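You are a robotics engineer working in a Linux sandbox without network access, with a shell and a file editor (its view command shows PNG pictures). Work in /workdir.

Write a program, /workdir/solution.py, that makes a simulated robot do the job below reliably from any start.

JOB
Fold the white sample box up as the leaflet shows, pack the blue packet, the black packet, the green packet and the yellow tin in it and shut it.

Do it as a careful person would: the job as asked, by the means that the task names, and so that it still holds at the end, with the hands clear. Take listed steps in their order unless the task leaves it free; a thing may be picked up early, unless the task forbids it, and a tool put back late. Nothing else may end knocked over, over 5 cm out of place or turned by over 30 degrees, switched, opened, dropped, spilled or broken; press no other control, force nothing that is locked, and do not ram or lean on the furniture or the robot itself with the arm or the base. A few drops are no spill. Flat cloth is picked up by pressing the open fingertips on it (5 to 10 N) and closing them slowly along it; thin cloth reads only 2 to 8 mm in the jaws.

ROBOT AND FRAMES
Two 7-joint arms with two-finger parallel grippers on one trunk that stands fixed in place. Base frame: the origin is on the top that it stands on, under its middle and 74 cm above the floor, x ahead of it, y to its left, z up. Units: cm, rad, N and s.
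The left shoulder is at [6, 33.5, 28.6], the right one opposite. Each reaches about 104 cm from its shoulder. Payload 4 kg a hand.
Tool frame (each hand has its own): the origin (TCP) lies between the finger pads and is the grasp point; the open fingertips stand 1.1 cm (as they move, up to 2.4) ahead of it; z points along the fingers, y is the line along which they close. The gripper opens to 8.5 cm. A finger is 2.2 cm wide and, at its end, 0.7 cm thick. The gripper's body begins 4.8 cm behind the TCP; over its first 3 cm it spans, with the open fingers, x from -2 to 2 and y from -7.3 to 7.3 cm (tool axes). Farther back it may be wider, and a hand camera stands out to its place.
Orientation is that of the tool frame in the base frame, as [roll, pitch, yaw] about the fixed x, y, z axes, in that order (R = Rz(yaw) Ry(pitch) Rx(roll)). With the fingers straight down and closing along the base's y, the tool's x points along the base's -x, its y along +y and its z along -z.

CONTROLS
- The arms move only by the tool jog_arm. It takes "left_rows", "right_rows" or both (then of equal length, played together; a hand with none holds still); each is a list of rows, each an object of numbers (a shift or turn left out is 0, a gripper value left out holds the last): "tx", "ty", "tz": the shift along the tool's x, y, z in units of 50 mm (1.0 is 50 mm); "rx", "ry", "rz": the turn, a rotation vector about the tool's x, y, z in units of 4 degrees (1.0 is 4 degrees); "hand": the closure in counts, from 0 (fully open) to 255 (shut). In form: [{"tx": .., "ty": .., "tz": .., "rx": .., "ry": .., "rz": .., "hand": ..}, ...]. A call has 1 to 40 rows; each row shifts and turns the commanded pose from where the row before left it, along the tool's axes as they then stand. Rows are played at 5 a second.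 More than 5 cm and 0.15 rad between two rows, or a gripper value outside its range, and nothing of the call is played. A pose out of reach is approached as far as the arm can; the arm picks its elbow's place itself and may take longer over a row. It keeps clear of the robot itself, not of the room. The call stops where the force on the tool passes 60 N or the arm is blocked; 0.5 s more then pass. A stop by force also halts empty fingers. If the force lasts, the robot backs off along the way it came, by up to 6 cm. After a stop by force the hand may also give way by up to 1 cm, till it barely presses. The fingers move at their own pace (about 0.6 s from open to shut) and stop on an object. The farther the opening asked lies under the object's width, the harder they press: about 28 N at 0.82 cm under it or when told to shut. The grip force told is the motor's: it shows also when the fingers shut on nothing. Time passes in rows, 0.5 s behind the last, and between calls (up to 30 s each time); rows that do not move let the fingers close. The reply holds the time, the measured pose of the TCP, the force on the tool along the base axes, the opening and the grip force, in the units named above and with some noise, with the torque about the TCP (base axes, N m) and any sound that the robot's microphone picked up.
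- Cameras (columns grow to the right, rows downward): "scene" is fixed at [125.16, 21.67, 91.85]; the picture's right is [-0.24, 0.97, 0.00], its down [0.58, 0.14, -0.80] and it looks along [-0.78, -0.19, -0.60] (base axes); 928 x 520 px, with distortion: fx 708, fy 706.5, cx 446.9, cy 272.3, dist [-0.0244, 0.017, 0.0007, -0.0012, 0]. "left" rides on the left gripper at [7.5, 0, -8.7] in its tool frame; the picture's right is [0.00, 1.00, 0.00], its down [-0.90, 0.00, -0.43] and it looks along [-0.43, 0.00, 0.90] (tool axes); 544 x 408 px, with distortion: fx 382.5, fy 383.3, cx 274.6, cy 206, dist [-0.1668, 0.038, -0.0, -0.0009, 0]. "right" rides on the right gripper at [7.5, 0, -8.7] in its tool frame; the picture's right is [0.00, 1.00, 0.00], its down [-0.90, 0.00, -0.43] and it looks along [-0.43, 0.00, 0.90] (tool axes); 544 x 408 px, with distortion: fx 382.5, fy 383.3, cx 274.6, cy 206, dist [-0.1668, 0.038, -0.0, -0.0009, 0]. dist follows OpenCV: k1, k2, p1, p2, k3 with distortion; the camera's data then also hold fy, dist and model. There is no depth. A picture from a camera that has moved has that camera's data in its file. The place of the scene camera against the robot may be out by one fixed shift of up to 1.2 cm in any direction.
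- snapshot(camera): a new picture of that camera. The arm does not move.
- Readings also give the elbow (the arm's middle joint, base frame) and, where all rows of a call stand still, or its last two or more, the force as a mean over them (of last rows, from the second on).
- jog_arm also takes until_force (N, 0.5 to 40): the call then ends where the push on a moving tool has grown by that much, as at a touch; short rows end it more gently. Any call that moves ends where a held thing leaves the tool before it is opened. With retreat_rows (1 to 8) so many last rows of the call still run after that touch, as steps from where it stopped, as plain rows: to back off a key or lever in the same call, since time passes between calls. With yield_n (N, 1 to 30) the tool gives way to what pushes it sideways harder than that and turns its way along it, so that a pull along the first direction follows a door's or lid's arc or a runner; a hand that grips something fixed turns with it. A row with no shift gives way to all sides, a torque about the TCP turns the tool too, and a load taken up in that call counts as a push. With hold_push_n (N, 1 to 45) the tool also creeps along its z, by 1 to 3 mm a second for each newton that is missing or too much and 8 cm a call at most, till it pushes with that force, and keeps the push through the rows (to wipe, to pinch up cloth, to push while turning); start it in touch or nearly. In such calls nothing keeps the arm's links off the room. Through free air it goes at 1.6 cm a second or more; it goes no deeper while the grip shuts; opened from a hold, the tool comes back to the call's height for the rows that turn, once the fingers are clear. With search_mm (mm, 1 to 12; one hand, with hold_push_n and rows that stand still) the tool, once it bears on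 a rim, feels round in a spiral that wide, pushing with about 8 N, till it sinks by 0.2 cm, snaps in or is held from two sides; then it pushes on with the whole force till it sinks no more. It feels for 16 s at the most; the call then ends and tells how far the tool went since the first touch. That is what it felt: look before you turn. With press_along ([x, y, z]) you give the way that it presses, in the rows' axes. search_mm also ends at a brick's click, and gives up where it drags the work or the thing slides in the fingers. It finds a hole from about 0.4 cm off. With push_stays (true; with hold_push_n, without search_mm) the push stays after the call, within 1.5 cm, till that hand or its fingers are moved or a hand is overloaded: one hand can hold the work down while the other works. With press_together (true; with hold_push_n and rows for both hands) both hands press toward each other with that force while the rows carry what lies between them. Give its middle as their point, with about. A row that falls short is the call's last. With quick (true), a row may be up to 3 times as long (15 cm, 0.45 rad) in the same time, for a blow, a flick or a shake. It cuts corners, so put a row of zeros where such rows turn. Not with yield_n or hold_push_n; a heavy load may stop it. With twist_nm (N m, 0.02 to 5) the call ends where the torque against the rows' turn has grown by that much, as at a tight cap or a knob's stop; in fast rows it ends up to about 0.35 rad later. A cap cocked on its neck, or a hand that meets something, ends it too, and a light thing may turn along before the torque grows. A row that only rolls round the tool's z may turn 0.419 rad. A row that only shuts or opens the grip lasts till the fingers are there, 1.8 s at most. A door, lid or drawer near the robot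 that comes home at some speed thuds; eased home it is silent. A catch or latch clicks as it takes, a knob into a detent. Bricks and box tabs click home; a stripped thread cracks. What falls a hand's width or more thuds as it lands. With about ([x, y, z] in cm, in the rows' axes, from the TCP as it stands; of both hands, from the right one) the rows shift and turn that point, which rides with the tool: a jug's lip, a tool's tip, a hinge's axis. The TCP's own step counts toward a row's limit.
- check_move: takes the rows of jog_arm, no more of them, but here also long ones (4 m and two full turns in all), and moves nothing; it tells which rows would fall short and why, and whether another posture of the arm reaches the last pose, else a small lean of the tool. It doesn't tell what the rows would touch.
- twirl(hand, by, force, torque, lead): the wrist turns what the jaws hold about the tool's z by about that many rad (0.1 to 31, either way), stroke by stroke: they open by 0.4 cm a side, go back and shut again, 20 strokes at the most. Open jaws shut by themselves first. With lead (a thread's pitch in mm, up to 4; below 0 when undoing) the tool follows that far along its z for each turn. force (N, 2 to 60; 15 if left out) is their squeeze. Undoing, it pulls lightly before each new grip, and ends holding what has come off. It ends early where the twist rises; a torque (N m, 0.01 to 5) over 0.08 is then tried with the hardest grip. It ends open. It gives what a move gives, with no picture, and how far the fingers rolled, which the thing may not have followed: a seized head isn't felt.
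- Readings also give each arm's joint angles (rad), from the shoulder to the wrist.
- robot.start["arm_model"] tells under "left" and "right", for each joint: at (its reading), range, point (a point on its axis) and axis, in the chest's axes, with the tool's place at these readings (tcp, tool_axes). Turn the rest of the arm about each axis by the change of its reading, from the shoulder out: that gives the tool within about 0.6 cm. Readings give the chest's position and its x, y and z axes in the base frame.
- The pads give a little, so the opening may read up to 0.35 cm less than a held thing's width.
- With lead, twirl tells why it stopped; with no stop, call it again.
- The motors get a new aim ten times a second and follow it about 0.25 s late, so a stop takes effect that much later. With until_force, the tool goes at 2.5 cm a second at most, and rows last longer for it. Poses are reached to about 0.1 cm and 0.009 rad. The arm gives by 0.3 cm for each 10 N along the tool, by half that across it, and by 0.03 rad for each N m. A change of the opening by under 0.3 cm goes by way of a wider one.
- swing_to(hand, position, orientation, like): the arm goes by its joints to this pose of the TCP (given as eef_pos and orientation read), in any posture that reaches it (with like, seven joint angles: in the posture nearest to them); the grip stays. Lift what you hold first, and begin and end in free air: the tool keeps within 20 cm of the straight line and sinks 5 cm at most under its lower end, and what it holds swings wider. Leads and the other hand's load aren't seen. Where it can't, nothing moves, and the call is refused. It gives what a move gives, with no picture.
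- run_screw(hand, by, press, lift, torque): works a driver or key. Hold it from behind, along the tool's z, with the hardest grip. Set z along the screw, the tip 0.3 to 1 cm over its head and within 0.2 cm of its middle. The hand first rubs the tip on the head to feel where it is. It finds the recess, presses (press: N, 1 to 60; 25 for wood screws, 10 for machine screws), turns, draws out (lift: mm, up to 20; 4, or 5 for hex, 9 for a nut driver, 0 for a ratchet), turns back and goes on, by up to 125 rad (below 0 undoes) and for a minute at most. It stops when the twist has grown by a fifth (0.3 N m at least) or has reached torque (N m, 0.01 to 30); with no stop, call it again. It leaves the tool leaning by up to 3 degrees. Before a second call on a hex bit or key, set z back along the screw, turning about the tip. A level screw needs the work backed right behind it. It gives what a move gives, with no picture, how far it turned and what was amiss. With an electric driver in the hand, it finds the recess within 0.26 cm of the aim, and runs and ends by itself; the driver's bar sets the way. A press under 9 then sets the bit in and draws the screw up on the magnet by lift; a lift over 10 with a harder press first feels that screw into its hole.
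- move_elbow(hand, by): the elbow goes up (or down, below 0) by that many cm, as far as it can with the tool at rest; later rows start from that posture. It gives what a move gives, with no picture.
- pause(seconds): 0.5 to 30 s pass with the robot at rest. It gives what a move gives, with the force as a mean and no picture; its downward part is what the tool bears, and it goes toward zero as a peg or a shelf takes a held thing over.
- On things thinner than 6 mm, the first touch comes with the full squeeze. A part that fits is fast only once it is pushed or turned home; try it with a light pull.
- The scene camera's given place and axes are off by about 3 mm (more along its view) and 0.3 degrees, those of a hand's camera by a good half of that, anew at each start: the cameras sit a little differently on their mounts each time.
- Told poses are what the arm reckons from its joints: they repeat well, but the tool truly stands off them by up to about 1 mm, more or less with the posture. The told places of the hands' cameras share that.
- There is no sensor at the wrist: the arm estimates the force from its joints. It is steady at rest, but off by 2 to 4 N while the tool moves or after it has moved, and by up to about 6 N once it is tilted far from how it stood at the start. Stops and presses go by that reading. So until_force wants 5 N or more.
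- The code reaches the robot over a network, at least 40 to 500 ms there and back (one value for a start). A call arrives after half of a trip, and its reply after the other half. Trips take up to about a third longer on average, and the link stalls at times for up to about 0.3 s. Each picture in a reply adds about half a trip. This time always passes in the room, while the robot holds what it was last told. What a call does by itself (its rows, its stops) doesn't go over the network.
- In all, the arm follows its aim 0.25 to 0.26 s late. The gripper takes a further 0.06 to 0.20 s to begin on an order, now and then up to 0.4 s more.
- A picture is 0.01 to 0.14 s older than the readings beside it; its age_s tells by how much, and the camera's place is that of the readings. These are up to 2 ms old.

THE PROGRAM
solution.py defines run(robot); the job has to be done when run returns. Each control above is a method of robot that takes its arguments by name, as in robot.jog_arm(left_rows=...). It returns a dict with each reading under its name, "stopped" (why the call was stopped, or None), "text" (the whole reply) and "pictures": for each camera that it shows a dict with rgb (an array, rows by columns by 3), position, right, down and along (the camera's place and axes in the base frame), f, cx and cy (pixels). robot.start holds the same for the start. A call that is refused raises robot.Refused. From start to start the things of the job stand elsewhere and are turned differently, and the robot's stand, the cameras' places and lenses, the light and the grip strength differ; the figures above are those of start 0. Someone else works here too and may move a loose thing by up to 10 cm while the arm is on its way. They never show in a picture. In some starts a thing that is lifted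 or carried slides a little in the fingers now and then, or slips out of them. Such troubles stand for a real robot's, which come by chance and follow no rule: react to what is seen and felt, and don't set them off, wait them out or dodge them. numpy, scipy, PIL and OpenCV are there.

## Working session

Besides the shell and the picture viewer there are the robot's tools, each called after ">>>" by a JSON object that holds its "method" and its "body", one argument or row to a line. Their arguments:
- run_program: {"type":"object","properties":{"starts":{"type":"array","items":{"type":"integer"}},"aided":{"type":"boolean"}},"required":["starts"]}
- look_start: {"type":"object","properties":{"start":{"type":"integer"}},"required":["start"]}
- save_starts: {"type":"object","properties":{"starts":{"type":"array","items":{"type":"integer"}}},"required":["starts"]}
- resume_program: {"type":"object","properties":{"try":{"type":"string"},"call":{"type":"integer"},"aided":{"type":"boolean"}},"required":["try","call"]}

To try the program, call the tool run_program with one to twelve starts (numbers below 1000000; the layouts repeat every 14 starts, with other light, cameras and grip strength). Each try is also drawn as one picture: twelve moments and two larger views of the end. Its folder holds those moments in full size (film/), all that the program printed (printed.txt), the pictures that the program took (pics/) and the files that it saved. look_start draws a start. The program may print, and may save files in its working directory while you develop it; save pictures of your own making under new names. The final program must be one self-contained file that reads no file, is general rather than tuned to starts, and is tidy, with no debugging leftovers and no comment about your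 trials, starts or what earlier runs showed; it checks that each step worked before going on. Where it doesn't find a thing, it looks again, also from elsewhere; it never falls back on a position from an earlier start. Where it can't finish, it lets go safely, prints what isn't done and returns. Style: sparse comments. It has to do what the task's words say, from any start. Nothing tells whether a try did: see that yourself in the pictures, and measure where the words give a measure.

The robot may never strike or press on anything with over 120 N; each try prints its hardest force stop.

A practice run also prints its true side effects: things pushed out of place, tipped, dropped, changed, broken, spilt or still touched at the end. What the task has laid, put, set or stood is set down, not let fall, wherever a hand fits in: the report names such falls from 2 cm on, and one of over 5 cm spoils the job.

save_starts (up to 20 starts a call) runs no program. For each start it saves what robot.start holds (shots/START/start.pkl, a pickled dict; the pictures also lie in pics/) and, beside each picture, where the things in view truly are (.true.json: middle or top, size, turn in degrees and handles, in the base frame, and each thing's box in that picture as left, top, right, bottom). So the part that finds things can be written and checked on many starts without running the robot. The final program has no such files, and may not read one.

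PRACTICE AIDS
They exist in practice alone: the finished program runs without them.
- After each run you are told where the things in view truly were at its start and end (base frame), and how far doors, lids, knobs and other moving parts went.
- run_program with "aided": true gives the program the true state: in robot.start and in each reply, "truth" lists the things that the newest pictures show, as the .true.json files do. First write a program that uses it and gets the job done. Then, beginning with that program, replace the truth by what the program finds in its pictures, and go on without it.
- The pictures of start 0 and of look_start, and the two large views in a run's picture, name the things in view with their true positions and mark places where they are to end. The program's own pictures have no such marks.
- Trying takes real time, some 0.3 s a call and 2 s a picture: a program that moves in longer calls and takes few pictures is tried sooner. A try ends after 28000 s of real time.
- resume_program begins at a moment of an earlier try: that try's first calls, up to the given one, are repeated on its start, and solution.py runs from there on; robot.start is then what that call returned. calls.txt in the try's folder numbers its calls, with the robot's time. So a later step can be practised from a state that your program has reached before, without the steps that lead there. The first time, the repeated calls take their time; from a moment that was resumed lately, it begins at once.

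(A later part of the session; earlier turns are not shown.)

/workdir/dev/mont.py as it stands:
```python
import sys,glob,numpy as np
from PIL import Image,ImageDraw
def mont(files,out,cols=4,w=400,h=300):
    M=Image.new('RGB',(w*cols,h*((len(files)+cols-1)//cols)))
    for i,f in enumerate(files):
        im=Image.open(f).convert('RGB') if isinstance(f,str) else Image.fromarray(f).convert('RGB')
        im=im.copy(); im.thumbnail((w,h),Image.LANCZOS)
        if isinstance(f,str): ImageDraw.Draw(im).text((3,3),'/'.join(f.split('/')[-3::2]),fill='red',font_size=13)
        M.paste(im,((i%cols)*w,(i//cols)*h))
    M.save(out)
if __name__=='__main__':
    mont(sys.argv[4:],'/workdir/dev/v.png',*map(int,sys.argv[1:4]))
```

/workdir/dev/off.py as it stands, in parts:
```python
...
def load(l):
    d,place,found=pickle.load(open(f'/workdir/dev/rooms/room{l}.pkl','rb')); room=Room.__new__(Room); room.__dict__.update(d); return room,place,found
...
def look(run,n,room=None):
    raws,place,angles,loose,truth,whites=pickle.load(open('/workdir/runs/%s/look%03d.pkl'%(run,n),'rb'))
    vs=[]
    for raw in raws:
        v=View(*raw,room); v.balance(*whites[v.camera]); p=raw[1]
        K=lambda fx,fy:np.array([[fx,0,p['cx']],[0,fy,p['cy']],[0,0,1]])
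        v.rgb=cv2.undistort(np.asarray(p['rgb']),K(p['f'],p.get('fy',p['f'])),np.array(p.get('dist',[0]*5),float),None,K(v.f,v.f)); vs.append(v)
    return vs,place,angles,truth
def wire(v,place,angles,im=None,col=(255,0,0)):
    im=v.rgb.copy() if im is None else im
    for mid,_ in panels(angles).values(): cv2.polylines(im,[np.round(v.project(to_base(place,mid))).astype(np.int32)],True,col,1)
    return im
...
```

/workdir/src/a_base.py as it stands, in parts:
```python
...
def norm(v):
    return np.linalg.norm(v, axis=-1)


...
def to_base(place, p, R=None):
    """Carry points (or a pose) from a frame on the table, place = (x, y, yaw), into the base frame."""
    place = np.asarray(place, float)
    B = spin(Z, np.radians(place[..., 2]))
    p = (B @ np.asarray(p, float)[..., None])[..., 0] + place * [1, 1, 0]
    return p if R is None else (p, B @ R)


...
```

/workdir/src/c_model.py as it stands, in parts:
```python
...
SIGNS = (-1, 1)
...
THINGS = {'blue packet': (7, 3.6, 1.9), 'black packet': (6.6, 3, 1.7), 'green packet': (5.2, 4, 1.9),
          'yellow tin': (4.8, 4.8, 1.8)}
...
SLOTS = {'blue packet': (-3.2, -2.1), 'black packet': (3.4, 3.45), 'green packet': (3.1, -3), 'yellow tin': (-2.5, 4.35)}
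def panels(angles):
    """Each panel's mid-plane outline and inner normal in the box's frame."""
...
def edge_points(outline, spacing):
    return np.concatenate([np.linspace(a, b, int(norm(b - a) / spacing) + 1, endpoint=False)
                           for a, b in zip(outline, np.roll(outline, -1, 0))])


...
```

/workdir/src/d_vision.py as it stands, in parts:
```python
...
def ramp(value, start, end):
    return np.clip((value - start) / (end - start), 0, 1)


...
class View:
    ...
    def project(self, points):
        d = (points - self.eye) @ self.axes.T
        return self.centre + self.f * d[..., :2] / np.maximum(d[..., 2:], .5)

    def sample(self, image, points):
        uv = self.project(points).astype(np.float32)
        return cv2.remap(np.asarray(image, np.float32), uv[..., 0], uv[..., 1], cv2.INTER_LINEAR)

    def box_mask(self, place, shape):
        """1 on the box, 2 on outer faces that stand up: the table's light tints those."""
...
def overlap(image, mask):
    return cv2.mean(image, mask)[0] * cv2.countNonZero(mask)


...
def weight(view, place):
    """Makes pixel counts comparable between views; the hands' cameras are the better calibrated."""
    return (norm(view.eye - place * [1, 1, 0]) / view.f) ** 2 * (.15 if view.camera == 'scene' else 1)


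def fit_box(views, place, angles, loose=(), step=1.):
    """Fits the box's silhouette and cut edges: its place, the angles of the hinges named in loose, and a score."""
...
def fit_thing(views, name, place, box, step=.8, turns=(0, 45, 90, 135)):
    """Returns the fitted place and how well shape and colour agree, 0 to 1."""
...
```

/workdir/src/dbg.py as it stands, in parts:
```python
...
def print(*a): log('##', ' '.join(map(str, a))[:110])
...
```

```bash
cd /workdir; cat src/f_plan.py; sed -n 340,356p runs/079_start196/calls.txt | cut -c1-200
```

```text
# ---------------------------------------------------------------- choosing hands and places

ENOUGH, AMPLE = .7, 2.5
FIRM_REACH = 82  # farther out, an arm gives too much to hold the box
Choice = namedtuple('Choice', 'step work hand helper')


def spread(points, places):
    c, s = cos(places[:, 2:]), sin(places[:, 2:])
    x, y, z = np.asarray(points, float).T
    return np.stack([places[:, :1] + c * x - s * y, places[:, 1:2] + s * x + c * y, z + 0 * c], -1)


def touching(things, points, places):
    """Per place of the box, which of the things lie at these points."""
    world = spread(points[points[:, 2] < 2.5], places)
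    return np.array([from_thing(name, at, world).min(1, initial=9) < 1.2 for name, at in things.items()],
                    bool).reshape(len(things), len(places)).T


def is_flat(angles):
    return max(angles.get(('side', s), 0) for s in SIGNS) <= 60


def grips(angles):
    """Ways to take hold of the box: by a standing wall or, while it is flat, by pressing on it."""
    found = []
    walls = [(name, s) for name, s in itertools.product([('side', -1), ('side', 1), 'front'], SIGNS)
             if angles.get(name, 0) > 60]
    for name, flip in walls:
        _, out, distance, _ = PANELS[name]
        along, lean = np.cross(out, Z), 90 - min(angles[name], 90)
        thick, inset = (1, .33) if name == 'front' else (CARD, 0)
        for slant in (0, 25, -25):
            R = spin(out * cos(lean) - Z * sin(lean), np.radians(slant)) @ facing(down(-out, lean), flip * along)
            pose = tip(out * (distance - inset + 2.6 * sin(lean)) + 2.7 * Z, R, thick, grip=3.5)
            found.append(Way(abs(slant) / 50, take=[pose], hold=[(*pose[:2], thick - .8)]))
    if is_flat(angles):
        for spot, lean, turn in itertools.product(((0, 3), (0, -5), (0, 11)), (0, 20), range(0, 360, 90)):
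            back = np.r_[polar(turn), 0]
            touch = tip((*spot, CARD + 1.1 * sin(lean)), facing(down(-back, lean), back), 6)
            found.append(Way(lean / 40 + abs(spot[1] - 3) / 16, take=[raised(touch, .8)], hold=[(*touch[:3], -14 * Z)]))
    return found


class Planner:
    def __init__(self, room):
        self.room, self.doubts, self.failed_moves = room, Counter(), []

    def reach(self, hand, poses, places, roll_limit=3.3):
        """An arm's leeway in poses that are given in a frame at each of the places, and its balls."""
        centres, q = (np.stack(part, 1) for part in zip(*(balls(hand, *to_base(places, *pose[:2]), pose[2])
                                                          for pose in poses)))
        roll = abs(np.unwrap(q[..., 6], axis=1))
        before_pole = (1.72 + SIDE[hand] * q[..., 0]) * 25
        margins = joint_margin(q), self.room.clearance(centres), (roll_limit - roll) * 6, before_pole
        return np.min(margins, (0, 2)), centres

    def footing(self, feet, places):
        feet = np.array(feet, float)
        return (from_grid(self.room.inland, spread(feet, places)) - feet[:, 2]).min(1) + ENOUGH

    def box_leeway(self, points, places):
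        parts = (spread(points, some) for some in np.array_split(places, len(places) // 2000 + 1))
        return np.concatenate([np.minimum(self.room.free(world).min(1), from_columns(world[:, points[:, 2] > 1]).min(1, initial=9))
                               for world in parts])

    def rate(self, step, places, angles):
        """A mark for the best way to do a step at each place (below 0: none), and that way."""
        marks, choices = np.full(len(places), -9.), [None] * len(places)
        limit = np.minimum(self.footing([*step.feet, (*box_middle(angles)[:2], 3)], places), AMPLE)
        for work, hand in itertools.product(step.works, HANDS):
            live = np.flatnonzero((limit >= ENOUGH) & (marks < limit - .2))
            margin, centres = self.reach(hand, work.keys, places[live])
            margin = np.minimum(margin, limit[live])
            for helper in work.helpers:
                choice = Choice(step, work, hand, helper)
                drawback = .3 * (work.drawback + (helper.drawback if helper else 0)) + .4 * self.doubts[choice]
                some = np.flatnonzero((margin >= ENOUGH) & (margin - drawback > marks[live] + .1))
                both = self.with_helper(choice, places[live[some]], centres[some], margin[some]) if helper else margin[some]
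                mark = np.where(both >= ENOUGH, np.maximum(both - drawback, 0), -9)
                for i, value in zip(live[some], mark):
                    if value > marks[i]:
                        marks[i], choices[i] = value, choice
        live = np.flatnonzero(marks >= 0)
        free = self.box_leeway(step.sweep(angles), places[live])
        marks[live] = np.where(free >= ENOUGH, np.minimum(marks[live], free), -9)
        return marks, choices

    def with_helper(self, choice, places, worker, margin):
        own, helper = self.reach(OTHER[choice.hand], choice.helper.keys, places)
        stretch = norm(to_base(places, (*choice.helper.foot, 0))[:, :2] - SHOULDER[OTHER[choice.hand]][:2])
        margin = np.minimum.reduce([margin, own, self.footing([(*choice.helper.foot, 2)], places),
                                    (FIRM_REACH - stretch) / 3])
        for some in np.array_split(np.flatnonzero(margin >= ENOUGH), len(margin) // 500 + 1):
            a, b = worker[some, :, None], helper[some, None]
            between = np.minimum(apart(a, b, ARM), apart(a, b, HAND, ARM)).min((1, 2))
            margin[some] = np.minimum(margin[some], between - 1)
        return margin

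    def choose(self, steps, place, angles):
        rated = [self.rate(step, place[None], angles) for step in steps]
        marks, choices = max(rated, key=lambda r: r[0][0])
        return choices[0] if marks[0] >= 0 else None

    def ways_about(self, place, angles, things):
        """The places that the box can be slid to, each with its cost, its forerunner and the grips that reach it."""
        ways = grips(angles)
        turns = 1 if is_flat(angles) else 36
        axes = [np.arange(low + (at - low) % 2, high, 2) for at, low, high in zip(place, (-10, -70), (80, 70))]
        cells = np.stack(np.meshgrid(*axes, place[2] + 10 * np.arange(turns), indexing='ij'), -1)
        places, here = cells.reshape(-1, 3), norm(cells - place).argmin()
        footing = self.footing([(*box_middle(angles)[:2], 4), (0, 0, 3)], places)
        keep = np.flatnonzero(footing >= min(footing[here], ENOUGH))
        points = box_points(angles, 3.5)
        free = self.box_leeway(points, places[keep])
        passable = free >= min(free[keep == here][0] - .05, 1.2)
        keep, free = keep[passable], free[passable]
        options = list(itertools.product(ways, HANDS))
        held = np.array([self.reach(hand, way['take'], places[keep], 3)[0] >= ENOUGH for way, hand in options]).T
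        usable = held.any(1) | (keep == here)
        keep, free, held = keep[usable], free[usable], held[usable]
        toll = (1 + 3 * ramp(free, 3, .5) + .5 * touching(things, points, places[keep]).sum(1)
                + ramp(from_columns(spread(points, places[keep])).min(1), 0, -2))
        number = np.full(len(places), -1)
        number[keep] = np.arange(len(keep))
        number = np.pad(number.reshape(cells.shape[:3]), ((1, 1), (1, 1), (0, 0)), constant_values=-1)
        edges = []
        for move in itertools.product((-1, 0, 1), (-1, 0, 1), (0, 1) if turns > 1 else (0,)):
            other = np.roll(number, move, (0, 1, 2))
            a, b = number[(number >= 0) & (other >= 0)], other[(number >= 0) & (other >= 0)]
            shared = (held[a] & held[b]).any(1)
            edges.append(np.c_[a, b, norm(np.multiply(move, (1, 1, 1.3))) * (toll[a] + toll[b])][shared])
        a, b, length = np.concatenate(edges).T
        graph = sparse.csr_matrix((length, (a.astype(int), b.astype(int))), (len(keep),) * 2)
        cost, before = dijkstra(graph, False, np.flatnonzero(keep == here)[0], True)
        return places[keep], cost, before, held, options

    def worth(self, groups, places, angles, things, floor):
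        """How much of the remaining work can be done at each place."""
        value, live = np.zeros(len(places)), np.arange(len(places))
        for rank, group in enumerate(groups):
            marks = np.array([self.rate(step, places[live], angles)[0] for step in group])
            for step, good in zip(group, marks >= floor):
                zone = np.r_[step.works[0].low()[::3], box_points(angles, 3.5)]
                value[live[good]] -= touching(things, zone, places[live[good]]).sum(1) * 5 / len(group)
            value[live] += np.where(marks >= floor, 10 + 6 * marks, 0).sum(0)
            if rank == 0:
                value[(marks < floor).all(0)] = -np.inf
            live = live[(marks >= floor).all(0)]
            angles = {**angles, **{k: a for step in group for k, a in step.goal.items()}}
        return value

    def relocation(self, groups, place, angles, things):
        """The first slide toward a place where the work can go on: hand, grip and the places on the way."""
        places, cost, before, held, options = self.ways_about(place, angles, things)
        near = np.argsort(cost)[1:np.isfinite(cost).sum()]
        for floor in (1.2, 0):
            value = (self.worth(groups, places[near], angles, things, floor) - cost[near] / 2
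                     - np.maximum(22 - places[near, 0], 0))
            if np.isfinite(value).any():
                break
        need(np.isfinite(value).any(), 'there is no place where the arms can do the next fold')
        path = [near[value.argmax()]]
        while before[path[0]] >= 0:
            path.insert(0, before[path[0]])
        turns = np.unwrap(places[path, 2], period=360)
        return np.c_[places[path, :2], turns], held[path], options

    def viewpoint(self, focus, height, tilts, liking):
        """A hand and a pose for a picture of a point; liking(hand, pose) decides among those within reach."""
        options = []
        for hand, azimuth, (rank, tilt) in itertools.product(HANDS, range(0, 360, 20), enumerate(tilts)):
            out = np.r_[polar(azimuth), 0]
            R = facing(down(out, tilt), out)
            pose = focus + height * (Z + out * np.tan(np.radians(21 - tilt))) - R @ (7.5, 0, -8.7), R, OPEN
            margin = self.reach(hand, [pose], np.zeros((1, 3)), 2.9)[0][0]
            sight = np.linspace(focus + 3 * Z, pose[0], 12)
            if margin > 1.5:
                clear = min(from_columns(sight).min(), self.room.free(sight).min(), 8)
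                options.append((liking(hand, pose) - rank + clear / 2 + min(margin, 5) / 3, hand, pose))
        need(options, 'no hand can get a look')
        return max(options, key=lambda option: option[0])[1:]

    def can_hold(self, hand, grasp, gap, places, obstacles):
        pose = grasp.p, grasp.R, gap
        margin, centres = self.reach(hand, [raised(pose, 7), pose], places, 3.1)
        near = (obstacles.query(centres[:, 1, HAND])[0] - RADII[HAND]).min(1)
        margin = np.minimum(np.minimum(margin, near + 1), AMPLE)
        between = obstacles.query(np.linspace(centres[:, 1, 0], centres[:, 1, 1], 9)[1:-1], distance_upper_bound=1)[0]
        return np.where((margin >= ENOUGH) & (between.min(0) > .9), margin, -np.inf)

    def graspable(self, name, places, obstacles, onward=None):
        """The best leeway of a plain grasp at each place, among those that also reach one of the onward places."""
        best = np.full(len(places), -np.inf)
        for grasp, hand in itertools.product([g for g in grasps(name) if g.drawback < .6], HANDS):
            if onward is None or self.can_hold(hand, grasp, grasp.width + .8, onward, obstacles).max() > 0:
                best = np.maximum(best, self.can_hold(hand, grasp, grasp.opening, places, obstacles))
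        return best

    def transfer(self, holds, source, targets, merits, obstacles, worst):
        """The best hand, hold and target for moving a thing, or None. What failed at this place counts against them."""
        best, found = -np.inf, None
        failed = [(hand, grasp) for hand, grasp, at in self.failed_moves if norm(at[:2] - source[:2]) < 2]
        for grasp, hand in itertools.product(holds, HANDS):
            drawback = grasp.drawback + sum(1.5 + (g is grasp) for h, g in failed if h == hand)
            if drawback > worst or AMPLE + merits.max(initial=-np.inf) - drawback <= best:
                continue
            take = self.can_hold(hand, grasp, grasp.opening, source[None], obstacles)[0]
            live = np.flatnonzero(take + merits - drawback > best)
            if len(live):
                put = self.can_hold(hand, grasp, grasp.width + .8, targets[live], obstacles)
                value = np.minimum(take, put) + merits[live] - drawback
                if value.max() > best:
                    best, found = value.max(), (hand, grasp, targets[live[value.argmax()]])
        return found
340 1016.1 s jog_arm
341 1017.6 s jog_arm
342 1022.5 s jog_arm
343 1022.7 s snapshot
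344 1026.4 s jog_arm
345 1026.6 s snapshot
346 1027.9 s jog_arm
347 1031.6 s jog_arm
348 1033.3 s jog_arm
349 1038.6 s jog_arm
350 1042.3 s jog_arm
351 1044.3 s jog_arm
352 1045.8 s jog_arm
353 1049.4 s jog_arm
354 1049.9 s snapshot
355 1051.8 s pause
356 1054.9 s jog_arm
```

```bash
cd /workdir/dev; cat > t48.py <<'E'
exec(open('off.py').read())
import glob,os
for run in sorted(glob.glob('/workdir/runs/079_*'))[:7]:
    r=os.path.basename(run)
    for f in sorted(glob.glob(run+'/look*.pkl')):
        n=int(f[-7:-4]); raws,place,angles,loose,truth,whites=pickle.load(open(f,'rb'))
        if 'flap' not in angles or 'back' in angles or loose: continue
        vs,place,angles,truth=look(r,n)
        t0=time.time()
        p,a,_=fit_box(vs,place,angles,[('ear',s,1) for s in SIGNS],.4)
        print(r,n,len(vs),[a['ear',s,1] for s in SIGNS],[truth.get(k,{}).get('now') for k in('left back ear','right back ear')],'%.1fs'%(time.time()-t0))
E
python3 t48.py; python3 - <<'E'
import cv2,numpy as np
d='/workdir/runs/079_start196/pics/'
cv2.imwrite('/workdir/dev/v.png',np.hstack([cv2.imread(d+n+'.png') for n in ('384_right','386_right','395_left')]))
E
```

```text
079_start183 352 1 [94, 89] [83.4, 86.7] 0.8s
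079_start183 364 1 [99, 103] [83.4, 86.7] 0.8s
079_start183 377 1 [97, 103] [83.4, 86.7] 0.8s
079_start183 391 1 [98, 102] [83.4, 86.7] 0.8s
079_start183 400 1 [89, 100] [83.4, 86.7] 0.8s
079_start187 524 2 [88, 87] [85.2, 86.7] 0.6s
079_start187 536 1 [89, 89] [85.2, 86.7] 0.4s
079_start187 548 1 [88, 101] [85.2, 86.7] 0.8s
079_start187 560 1 [89, 88] [85.2, 86.7] 0.3s
079_start187 572 1 [87, 102] [85.2, 86.7] 0.6s
079_start187 581 1 [88, 92] [85.1, 86.7] 0.6s
079_start190 323 1 [99, 99] [85.2, 84.7] 0.5s
079_start190 334 1 [100, 101] [85.2, 84.7] 0.5s
079_start190 346 1 [101, 102] [85.2, 84.7] 0.5s
079_start190 357 1 [100, 101] [85.2, 84.7] 0.5s
079_start196 332 2 [83, 85] [84.4, 88.3] 0.5s
079_start196 343 1 [84, 87] [84.4, 88.3] 0.4s
079_start196 354 1 [83, 64] [84.4, 65.3] 0.6s
079_start196 364 2 [83, 66] [84.4, 65.3] 0.8s
079_start196 375 1 [84, 70] [84.4, 70.5] 0.6s
079_start196 387 1 [85, 71] [84.4, 70.5] 0.8s
079_start196 400 1 [84, 71] [84.4, 70.5] 0.8s
079_start196 409 1 [83, 71] [84.3, 70.7] 0.8s
079_start200 436 1 [94, 98] [84.0, 85.6] 0.8s
079_start200 447 1 [95, 97] [84.0, 85.6] 0.5s
079_start200 462 1 [93, 99] [84.0, 85.6] 0.5s
079_start200 475 1 [94, 96] [84.0, 85.6] 0.5s
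079_start201 528 1 [82, 83] [84.0, 85.5] 0.3s
079_start201 540 1 [82, 100] [84.0, 82.7] 0.6s
079_start201 553 1 [83, 96] [84.0, 82.7] 0.5s
079_start201 564 1 [83, 94] [84.0, 82.7] 0.5s
079_start206 309 1 [96, 84] [84.4, 85.8] 0.5s
079_start206 330 1 [97, 105] [84.4, 85.8] 0.5s
079_start206 344 1 [97, 104] [84.4, 85.8] 0.8s
079_start206 356 1 [97, 103] [84.4, 85.7] 0.8s
```

View /workdir/dev/v.png

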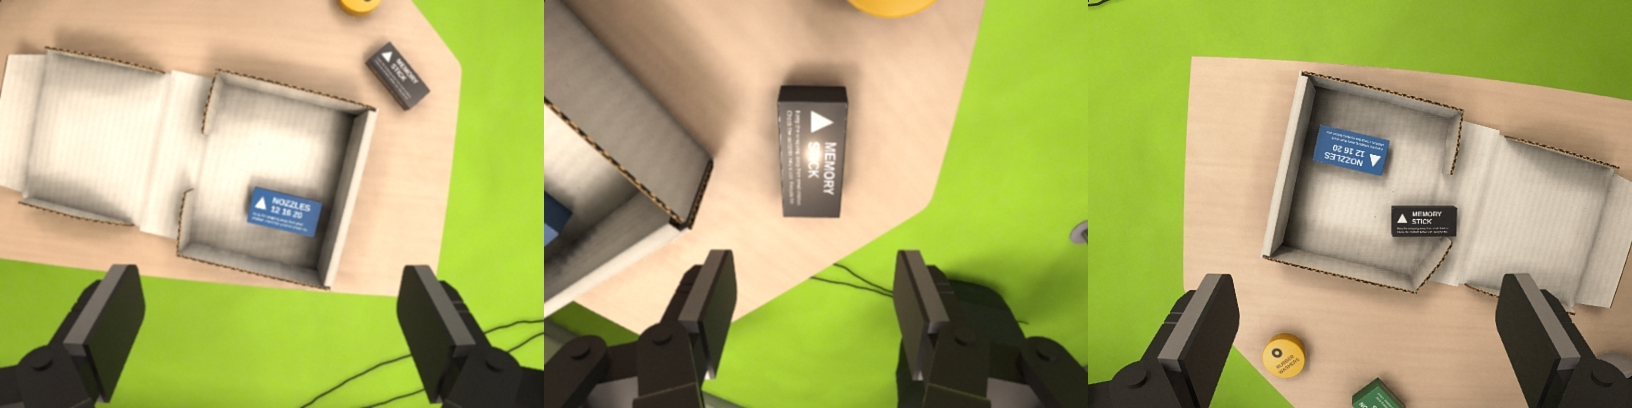

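```bash
cd /workdir/dev; cat > t49.py <<'E'
exec(open('off.py').read())
ims=[]
for r,n in (('079_start183',364),('079_start190',346),('079_start206',344),('079_start200',462),('079_start196',375),('079_start201',540)):
    vs,place,angles,truth=look(r,n); v=vs[0]
    for s in SIGNS:
        name=('ear',s,1); out=[]
        for a in range(57,106,3):
            shape=panels({**angles,name:a}); edge=edge_points(shape[name][0],.25)
            edge=to_base(place,edge[edge[:,2]>max(edge[:,2].max()-1.2,1.5)])
            m=v.box_mask(place,shape)
            out.append((v.sample(v.lines,edge[None]).sum()*.5, weight(v,place)*(overlap(v.card,m&1)+overlap(v.shaded_card,m&2))))
        out=np.array(out); print(r,s,truth.get(('left','right')[s>0]+' back ear')['now']); print('  ',np.round(out[:,0],1)); print('  ',np.round(out[:,1]-out[:,1].min(),1))
    c=v.project(to_base(place,(0,6,3))); im=wire(v,place,angles)
    ims.append(cv2.resize(cv2.getRectSubPix(im,(260,220),(float(c[0]),float(c[1]))),None,fx=2,fy=2))
cv2.imwrite('v.png',np.vstack([np.hstack(ims[:3]),np.hstack(ims[3:])])[...,::-1])
E
python3 t49.py
```

```text
079_start183 -1 83.4
   [0.5 0.5 0.5 0.5 0.5 0.5 0.6 0.6 0.7 0.7 0.7 1.2 1.7 1.9 1.9 1.9 1.7]
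   [0.  0.3 0.5 0.7 0.8 1.1 1.3 1.4 1.6 1.7 1.9 1.9 1.8 1.8 1.9 1.9 1.9]
079_start183 1 86.7
   [0.5 0.5 0.5 0.5 0.5 0.5 0.5 0.5 0.7 1.1 1.  1.  1.1 1.2 1.9 2.8 2.4]
   [0. 0. 0. 0. 0. 0. 0. 0. 0. 0. 0. 0. 0. 0. 0. 0. 0.]
079_start190 -1 85.2
   [0.5 0.5 0.5 0.5 0.5 0.5 0.5 0.6 0.6 0.9 0.7 0.7 0.8 1.2 1.5 1.6 1.5]
   [0.  0.  0.  0.1 0.1 0.1 0.2 0.2 0.2 0.2 0.3 0.3 0.3 0.3 0.3 0.3 0.3]
079_start190 1 84.7
   [0.6 0.6 0.7 0.6 0.7 0.7 0.6 0.7 0.9 1.1 0.9 1.  1.  1.  1.4 1.7 1.7]
   [0.  0.1 0.1 0.3 0.3 0.3 0.4 0.5 0.5 0.5 0.5 0.5 0.5 0.4 0.4 0.4 0.3]
079_start206 -1 84.4
   [0.5 0.5 0.5 0.5 0.5 0.5 0.5 0.5 0.8 0.9 0.7 0.7 1.1 1.5 1.5 1.5 1.4]
   [0.  0.1 0.1 0.2 0.2 0.3 0.3 0.4 0.4 0.5 0.5 0.5 0.5 0.5 0.4 0.4 0.3]
079_start206 1 85.8
   [0.2 0.2 0.2 0.2 0.2 0.3 0.3 0.3 0.5 0.6 0.5 0.3 0.4 0.4 0.4 0.8 1.1]
   [0.  0.  0.1 0.1 0.1 0.1 0.2 0.2 0.2 0.2 0.2 0.3 0.3 0.3 0.3 0.3 0.3]
079_start200 -1 84.0
   [0.5 0.5 0.5 0.5 0.6 0.6 0.6 0.7 1.  0.9 0.9 1.3 1.5 1.5 1.4 1.3 1.2]
   [0.  0.1 0.1 0.1 0.2 0.2 0.3 0.3 0.4 0.4 0.4 0.4 0.4 0.3 0.3 0.2 0.2]
079_start200 1 85.6
   [0.6 0.6 0.6 0.6 0.6 0.6 0.6 0.6 0.6 0.8 0.7 0.7 0.9 1.2 1.3 1.3 1.3]
   [0.  0.  0.  0.1 0.1 0.1 0.1 0.2 0.2 0.2 0.3 0.2 0.3 0.3 0.3 0.2 0.2]
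079_start196 -1 84.4
   [0.3 0.3 0.3 0.3 0.3 0.3 0.4 0.9 1.6 2.2 1.2 0.6 0.5 0.5 0.5 0.5 0.5]
   [0.  0.1 0.1 0.2 0.3 0.4 0.4 0.5 0.6 0.6 0.7 0.7 0.7 0.7 0.7 0.6 0.6]
079_start196 1 70.5
   [0.6 0.7 1.  1.3 1.9 2.2 1.  0.7 0.7 0.6 0.5 0.4 0.6 0.8 0.7 0.7 0.6]
   [0.  0.  0.  0.1 0.1 0.1 0.2 0.2 0.2 0.3 0.3 0.3 0.3 0.3 0.2 0.2 0.2]
079_start201 -1 84.0
   [0.7 0.7 0.7 0.7 0.7 0.8 0.8 1.  1.7 1.4 0.9 1.1 1.3 1.4 1.4 1.3 1.2]
   [0.  0.  0.2 0.2 0.2 0.3 0.3 0.4 0.4 0.4 0.4 0.4 0.4 0.3 0.3 0.2 0.2]
079_start201 1 82.7
   [0.4 0.4 0.5 0.5 0.5 0.5 0.6 0.7 1.  0.6 0.6 0.7 0.9 1.  1.1 1.2 1.2]
   [0.  0.  0.1 0.1 0.1 0.2 0.2 0.2 0.2 0.2 0.3 0.3 0.3 0.2 0.2 0.2 0.2]
```

View /workdir/dev/v.png

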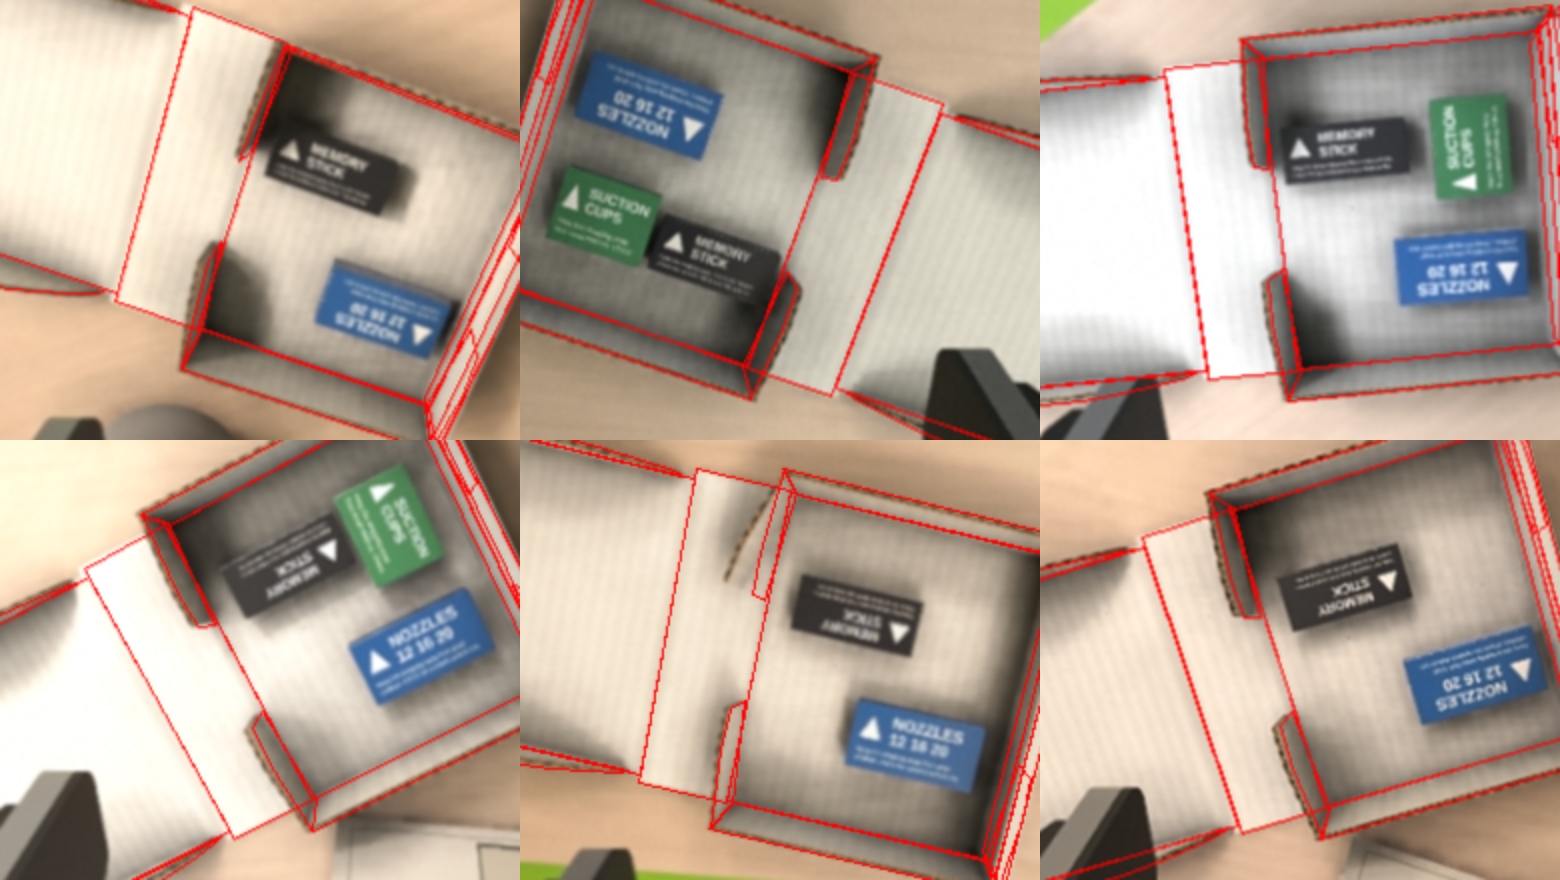

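```bash
cd /workdir/dev; cat > t50.py <<'E'
exec(open('off.py').read())
import glob,os
def ear_angle(views,place,angles,name,show=False):
    out=[]; A=range(30,104,2)
    for a in A:
        mid=panels({**angles,name:a})[name][0]
        edge=to_base(place,np.linspace(mid[1],mid[2],16)[4:])
        out.append(np.mean([np.median(v.sample(np.clip(v.warm,0,2)*ramp(v.bright/v.level,.12,.25),edge[None])) for v in views]))
    out=np.array(out)
    return A[out.argmax()],round(out.max(),2),round(np.median(out),2)
for run in sorted(glob.glob('/workdir/runs/079_*')+glob.glob('/workdir/runs/074_*')):
    r=os.path.basename(run); row=[]
    for f in sorted(glob.glob(run+'/look*.pkl')):
        n=int(f[-7:-4]); raws,place,angles,loose,truth,whites=pickle.load(open(f,'rb'))
        if 'flap' not in angles or 'back' in angles or loose: continue
        vs,place,angles,truth=look(r,n)
        row.append([ear_angle(vs,place,angles,('ear',s,1)) for s in SIGNS])
    print(r,[truth.get(k,{}).get('now') for k in('left back ear','right back ear')],' | '.join(' '.join('%d(%.1f/%.1f)'%e for e in p) for p in row[:6]))
E
python3 t50.py
```

```text
074_start182 [89.6, 89.6] 88(1.2/0.2) 88(1.0/0.0) | 88(1.1/0.1) 86(1.1/0.0) | 88(1.2/0.1) 86(1.2/0.2) | 88(1.3/0.1) 84(1.1/0.0)
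074_start184 [89.6, 89.6] 86(1.2/0.0) 82(1.2/0.1) | 86(1.1/0.0) 82(1.1/0.1) | 88(0.7/0.0) 30(0.9/0.1) | 82(0.7/0.0) 30(0.9/0.1) | 86(1.2/0.0) 82(1.2/0.1) | 88(1.1/0.0) 82(1.0/0.1)
074_start185 [89.6, 89.6] 84(1.5/0.2) 86(1.5/0.4) | 82(1.3/0.2) 86(1.3/0.2) | 82(1.3/0.2) 86(1.4/0.3) | 80(1.0/0.1) 82(1.0/0.2) | 82(1.1/0.1) 82(1.0/0.1)
074_start186 [89.6, 89.6] 80(1.2/0.2) 80(1.1/0.1) | 82(1.2/0.2) 80(1.2/0.1) | 84(1.4/0.2) 82(1.2/0.1) | 84(1.4/0.2) 82(1.3/0.1) | 84(1.4/0.1) 84(1.6/0.2)
074_start188 [89.6, 89.6] 88(1.4/0.2) 84(1.3/0.2) | 86(1.1/0.1) 30(1.1/0.1) | 86(1.1/0.1) 84(1.0/0.1) | 88(1.0/0.1) 30(1.0/0.1) | 84(1.1/0.1) 84(1.2/0.1)
074_start189 [89.6, 89.6] 86(1.3/0.2) 86(1.3/0.2) | 84(1.1/0.1) 86(1.1/0.1) | 84(1.2/0.2) 86(1.2/0.2) | 84(1.2/0.2) 86(1.2/0.2) | 82(1.2/0.2) 84(1.2/0.2) | 82(1.1/0.2) 84(1.2/0.2)
074_start191 [89.6, 89.6] 84(1.4/0.1) 84(1.4/0.2) | 84(1.3/0.1) 86(1.4/0.2) | 84(1.3/0.1) 86(1.4/0.2) | 84(1.3/0.1) 86(1.4/0.2) | 84(1.2/0.1) 84(1.2/0.2)
074_start192 [89.6, 89.6] 86(1.0/0.0) 86(1.1/0.2) | 86(1.2/0.1) 84(1.1/0.1) | 82(1.1/0.2) 84(1.2/0.0) | 88(1.2/0.0) 90(1.1/0.2)
074_start194 [89.4, 89.4] 88(1.4/0.0) 84(1.3/0.0) | 84(1.3/0.0) 84(1.2/0.1) | 86(1.4/0.1) 84(1.3/0.1) | 86(1.4/0.0) 84(1.2/0.1)
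074_start195 [89.6, 89.6] 84(1.3/0.1) 86(1.2/0.2) | 88(1.0/0.1) 32(1.1/0.2) | 86(1.0/0.1) 88(1.1/0.2) | 84(1.0/0.1) 30(1.1/0.2) | 86(1.1/0.1) 88(1.0/0.2)
079_start183 [89.6, 89.6] 82(1.3/0.8) 84(1.3/0.0) | 80(1.4/1.0) 82(1.2/0.0) | 80(1.1/0.1) 82(1.1/0.1) | 82(1.3/0.1) 84(1.1/0.1) | 82(1.3/0.2) 86(1.4/0.0)
079_start187 [89.6, 89.6] 90(1.3/0.2) 86(1.2/0.1) | 90(1.2/0.1) 90(1.3/0.0) | 92(1.3/0.1) 92(1.1/0.0) | 92(1.1/0.1) 88(1.4/0.0) | 88(1.4/0.5) 90(1.2/0.0) | 80(1.3/0.1) 82(1.3/0.2)
079_start190 [89.6, 89.6] 86(1.1/0.1) 84(1.1/0.1) | 88(1.1/0.1) 84(1.2/0.1) | 84(1.2/0.1) 82(1.1/0.1) | 88(1.2/0.1) 82(1.1/0.1)
079_start196 [83.8, 70.4] 86(1.0/0.2) 90(1.1/0.2) | 30(1.2/0.2) 88(1.1/0.2) | 84(1.3/0.1) 66(1.3/0.3) | 86(1.2/0.2) 68(1.2/0.2) | 30(1.1/0.2) 72(1.2/0.2) | 30(1.1/0.3) 72(1.1/0.2)
079_start200 [89.6, 89.6] 80(0.9/0.1) 84(1.0/0.0) | 82(1.0/0.0) 82(1.0/0.0) | 82(0.9/0.2) 84(1.0/0.0) | 82(1.2/0.0) 82(1.1/0.0)
079_start201 [89.7, 89.5] 82(1.3/0.0) 82(1.2/0.0) | 82(1.1/0.2) 80(1.1/0.0) | 84(1.3/0.0) 80(1.3/0.0) | 82(1.3/0.1) 80(1.2/0.0)
079_start206 [89.6, 89.6] 82(1.1/0.2) 84(1.0/0.0) | 84(1.1/0.2) 84(1.1/0.0) | 84(1.0/0.1) 86(1.1/0.0) | 82(1.3/0.0) 82(1.0/0.1)
079_start208 [89.6, 89.6] 88(1.1/0.1) 88(1.0/0.2) | 82(1.1/0.2) 84(1.1/0.1) | 84(1.1/0.2) 84(1.1/0.1) | 82(1.2/0.2) 84(1.1/0.1)
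079_start210 [89.6, 89.6] 84(1.2/0.1) 84(1.3/0.2) | 84(1.2/0.1) 84(1.3/0.2) | 84(1.2/0.1) 84(1.3/0.2) | 82(1.2/0.1) 84(1.3/0.2) | 84(1.4/0.1) 86(1.3/0.1)
079_start214 [89.6, 89.6] 84(1.2/0.2) 86(1.0/0.1) | 84(1.2/0.2) 86(1.1/0.1) | 86(1.1/0.2) 86(1.0/0.1) | 86(1.2/0.2) 86(1.1/0.1) | 86(1.4/0.1) 84(1.4/0.1)
```

```bash
cd /workdir/dev; cat > t51.py <<'E'
exec(open('off.py').read())
import glob,os
for run in sorted(glob.glob('/workdir/runs/079_*')+glob.glob('/workdir/runs/074_*')):
    r=os.path.basename(run); row=[]
    for f in sorted(glob.glob(run+'/state*.pkl')):
        n=int(f[-7:-4]); d=pickle.load(open(f,'rb'))
        if not d['packed'] or 'back' in d['angles'] or not os.path.exists(run+'/look%03d.pkl'%n): continue
        vs,place,angles,truth=look(r,n); s=''
        for name,at in d['packed'].items():
            p0=np.r_[to_base(place,at*[1,1,0])[:2],at[2]+place[2]]
            p,q=fit_thing(vs,name,p0,(place,angles),.2,[0])
            s+=' %s %.2f/%.1f'%(name[:3],q,norm(p[:2]-truth[name]['centre'][:2]))
        for name in THINGS:
            if name not in d['packed']:
                p,q=fit_thing(vs,name,np.r_[to_base(place,(*SLOTS[name],0))[:2],place[2]+90],(place,angles),.2,[0])
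                if q>.05: s+=' (!%s %.2f)'%(name[:3],q)
        row.append(s)
    print(r[-3:],'|'.join(row))
E
python3 t51.py; cd ../runs; grep -h "back=" 07[49]_*/log.txt | grep -v 196 | sed 's/.*back=\([0-9]*\).*/\1/' | sort -n | uniq -c | tr '\n' ';'
```

```text
182  blu 0.97/0.1| blu 0.97/0.1 bla 0.76/0.1| blu 0.97/0.2 bla 0.81/0.3 gre 0.96/0.1| blu 0.97/0.1 bla 0.74/0.1 gre 0.97/0.1 yel 0.99/0.2
184  blu 0.98/0.3| blu 0.96/0.3| blu 0.96/0.3| blu 0.96/0.3| blu 0.98/0.3 bla 0.77/0.1| blu 0.98/0.3 bla 0.73/0.2 gre 0.97/0.2| blu 0.97/0.3 bla 0.64/0.3 gre 0.96/0.2 yel 1.00/0.3
185  blu 0.98/0.1| blu 0.98/0.2 bla 0.84/0.3| blu 0.98/0.1 bla 0.75/0.2 gre 0.97/0.2| blu 0.98/0.1 bla 0.81/0.2 gre 0.97/0.2 yel 1.00/0.1
186  blu 0.98/0.2| blu 0.98/0.2 bla 0.83/0.3| blu 0.98/0.1 bla 0.81/0.2 gre 0.97/0.1| blu 0.98/0.2 bla 0.79/0.2 gre 0.98/0.2 yel 1.00/0.4| blu 0.98/0.4 bla 0.75/0.1 gre 0.98/0.3 yel 1.00/0.4
188  blu 0.97/0.3| blu 0.98/0.3 bla 0.79/0.1| blu 0.98/0.3 bla 0.79/0.2 gre 0.98/0.3| blu 0.98/0.3 bla 0.72/0.1 gre 0.98/0.3 yel 1.00/0.3
189  blu 0.97/0.1| blu 0.98/0.0 bla 0.75/0.2| blu 0.98/0.1 bla 0.72/0.2 gre 0.97/0.1| blu 0.98/0.1 bla 0.74/0.2 gre 0.97/0.1 yel 1.00/0.0
191  blu 0.98/0.1| blu 0.98/0.1 bla 0.77/0.2| blu 0.98/0.1 bla 0.75/0.2 gre 0.98/0.1| blu 0.98/0.2 bla 0.71/0.3 gre 0.98/0.2 yel 1.00/0.1
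192  blu 0.97/0.0| blu 0.97/0.2 bla 0.79/0.2| blu 0.97/0.1 bla 0.82/0.1 gre 0.98/0.1| blu 0.97/0.1 bla 0.80/0.2 gre 0.97/0.1 yel 1.00/0.0
194  blu 0.97/0.3 (!bla 0.07)| blu 0.98/0.2 bla 0.81/0.1| blu 0.97/0.2 bla 0.70/0.1 gre 0.97/0.1| blu 0.99/0.2 bla 0.70/0.2 gre 0.98/0.1 yel 0.98/0.1
195  blu 0.97/0.1| blu 0.97/0.1 bla 0.81/0.5| blu 0.97/0.1 bla 0.74/0.5 gre 0.98/0.2| blu 0.97/0.1 bla 0.75/0.4 gre 0.98/0.2 yel 1.00/0.2
183  blu 0.93/0.5| blu 0.91/0.5 bla 0.75/0.2| blu 0.97/0.2 bla 0.68/0.1 gre 0.98/0.1| blu 0.97/0.2 bla 0.70/0.1 gre 0.98/0.1 yel 1.00/0.2| blu 0.96/0.3 bla 0.80/0.1 gre 0.97/0.3 yel 1.00/0.3
187  blu 0.96/0.3| blu 0.95/0.3 bla 0.81/0.3| blu 0.96/0.4 bla 0.84/0.3 gre 0.97/0.3| blu 0.94/0.2 bla 0.78/0.5 gre 0.97/0.4 yel 0.97/0.2| blu 0.95/0.3 bla 0.81/0.2 gre 0.95/0.2 yel 1.00/0.3
190  blu 0.98/0.3| blu 0.98/0.2 bla 0.65/0.2| blu 0.98/0.2 bla 0.68/0.3 gre 0.97/0.1| blu 0.98/0.2 bla 0.66/0.2 gre 0.97/0.1 yel 1.00/0.2
196  blu 0.97/0.1| blu 0.95/0.2 (!bla 0.84)| blu 0.97/0.1 bla 0.86/0.2| blu 0.97/0.2 bla 0.82/0.2 gre 0.97/0.2| blu 0.98/0.3 bla 0.81/0.3 gre 0.97/0.3 yel 1.00/0.4| blu 0.98/0.2 bla 0.78/0.4 gre 0.98/0.2 yel 0.98/0.3
200  blu 0.98/0.0| blu 0.98/0.1 bla 0.70/0.1| blu 0.99/0.1 bla 0.68/0.1 gre 0.98/0.2| blu 0.98/0.1 bla 0.74/0.0 gre 0.98/0.1 yel 1.00/0.2
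201  blu 0.98/0.3| blu 0.97/0.2 bla 0.78/0.2| blu 0.97/0.3 bla 0.77/0.3 gre 0.98/0.3| blu 0.98/0.3 bla 0.74/0.3 gre 0.98/0.3 yel 1.00/0.1
206  blu 0.96/0.1| blu 0.96/0.1 bla 0.75/0.1| blu 0.96/0.1 bla 0.71/0.1 gre 0.98/0.1| blu 0.98/0.2 bla 0.74/0.4 gre 0.98/0.2 yel 0.99/0.2
208  blu 0.97/0.0 (!bla 0.17)| blu 0.97/0.1 bla 0.71/0.1| blu 0.97/0.2 bla 0.62/0.1 gre 0.97/0.0| blu 0.98/0.2 bla 0.62/0.1 gre 0.98/0.1 yel 1.00/0.2
210  blu 0.98/0.2| blu 0.98/0.1 bla 0.87/0.3| blu 0.98/0.2 bla 0.83/0.3 gre 0.97/0.1| blu 0.98/0.2 bla 0.79/0.2 gre 0.97/0.1 yel 1.00/0.2| blu 0.97/0.1 bla 0.79/0.2 gre 0.96/0.0 yel 1.00/0.1
214  blu 0.97/0.1| blu 0.97/0.0 bla 0.83/0.1| blu 0.97/0.1 bla 0.82/0.0 gre 0.98/0.2| blu 0.97/0.0 bla 0.83/0.1 gre 0.97/0.1 yel 0.99/0.0| blu 0.97/0.0 bla 0.59/0.1 gre 0.97/0.1 yel 1.00/0.0
      8 9;      1 10;      1 16;      1 17;      2 18;      7 19;      2 20;      6 21;
```

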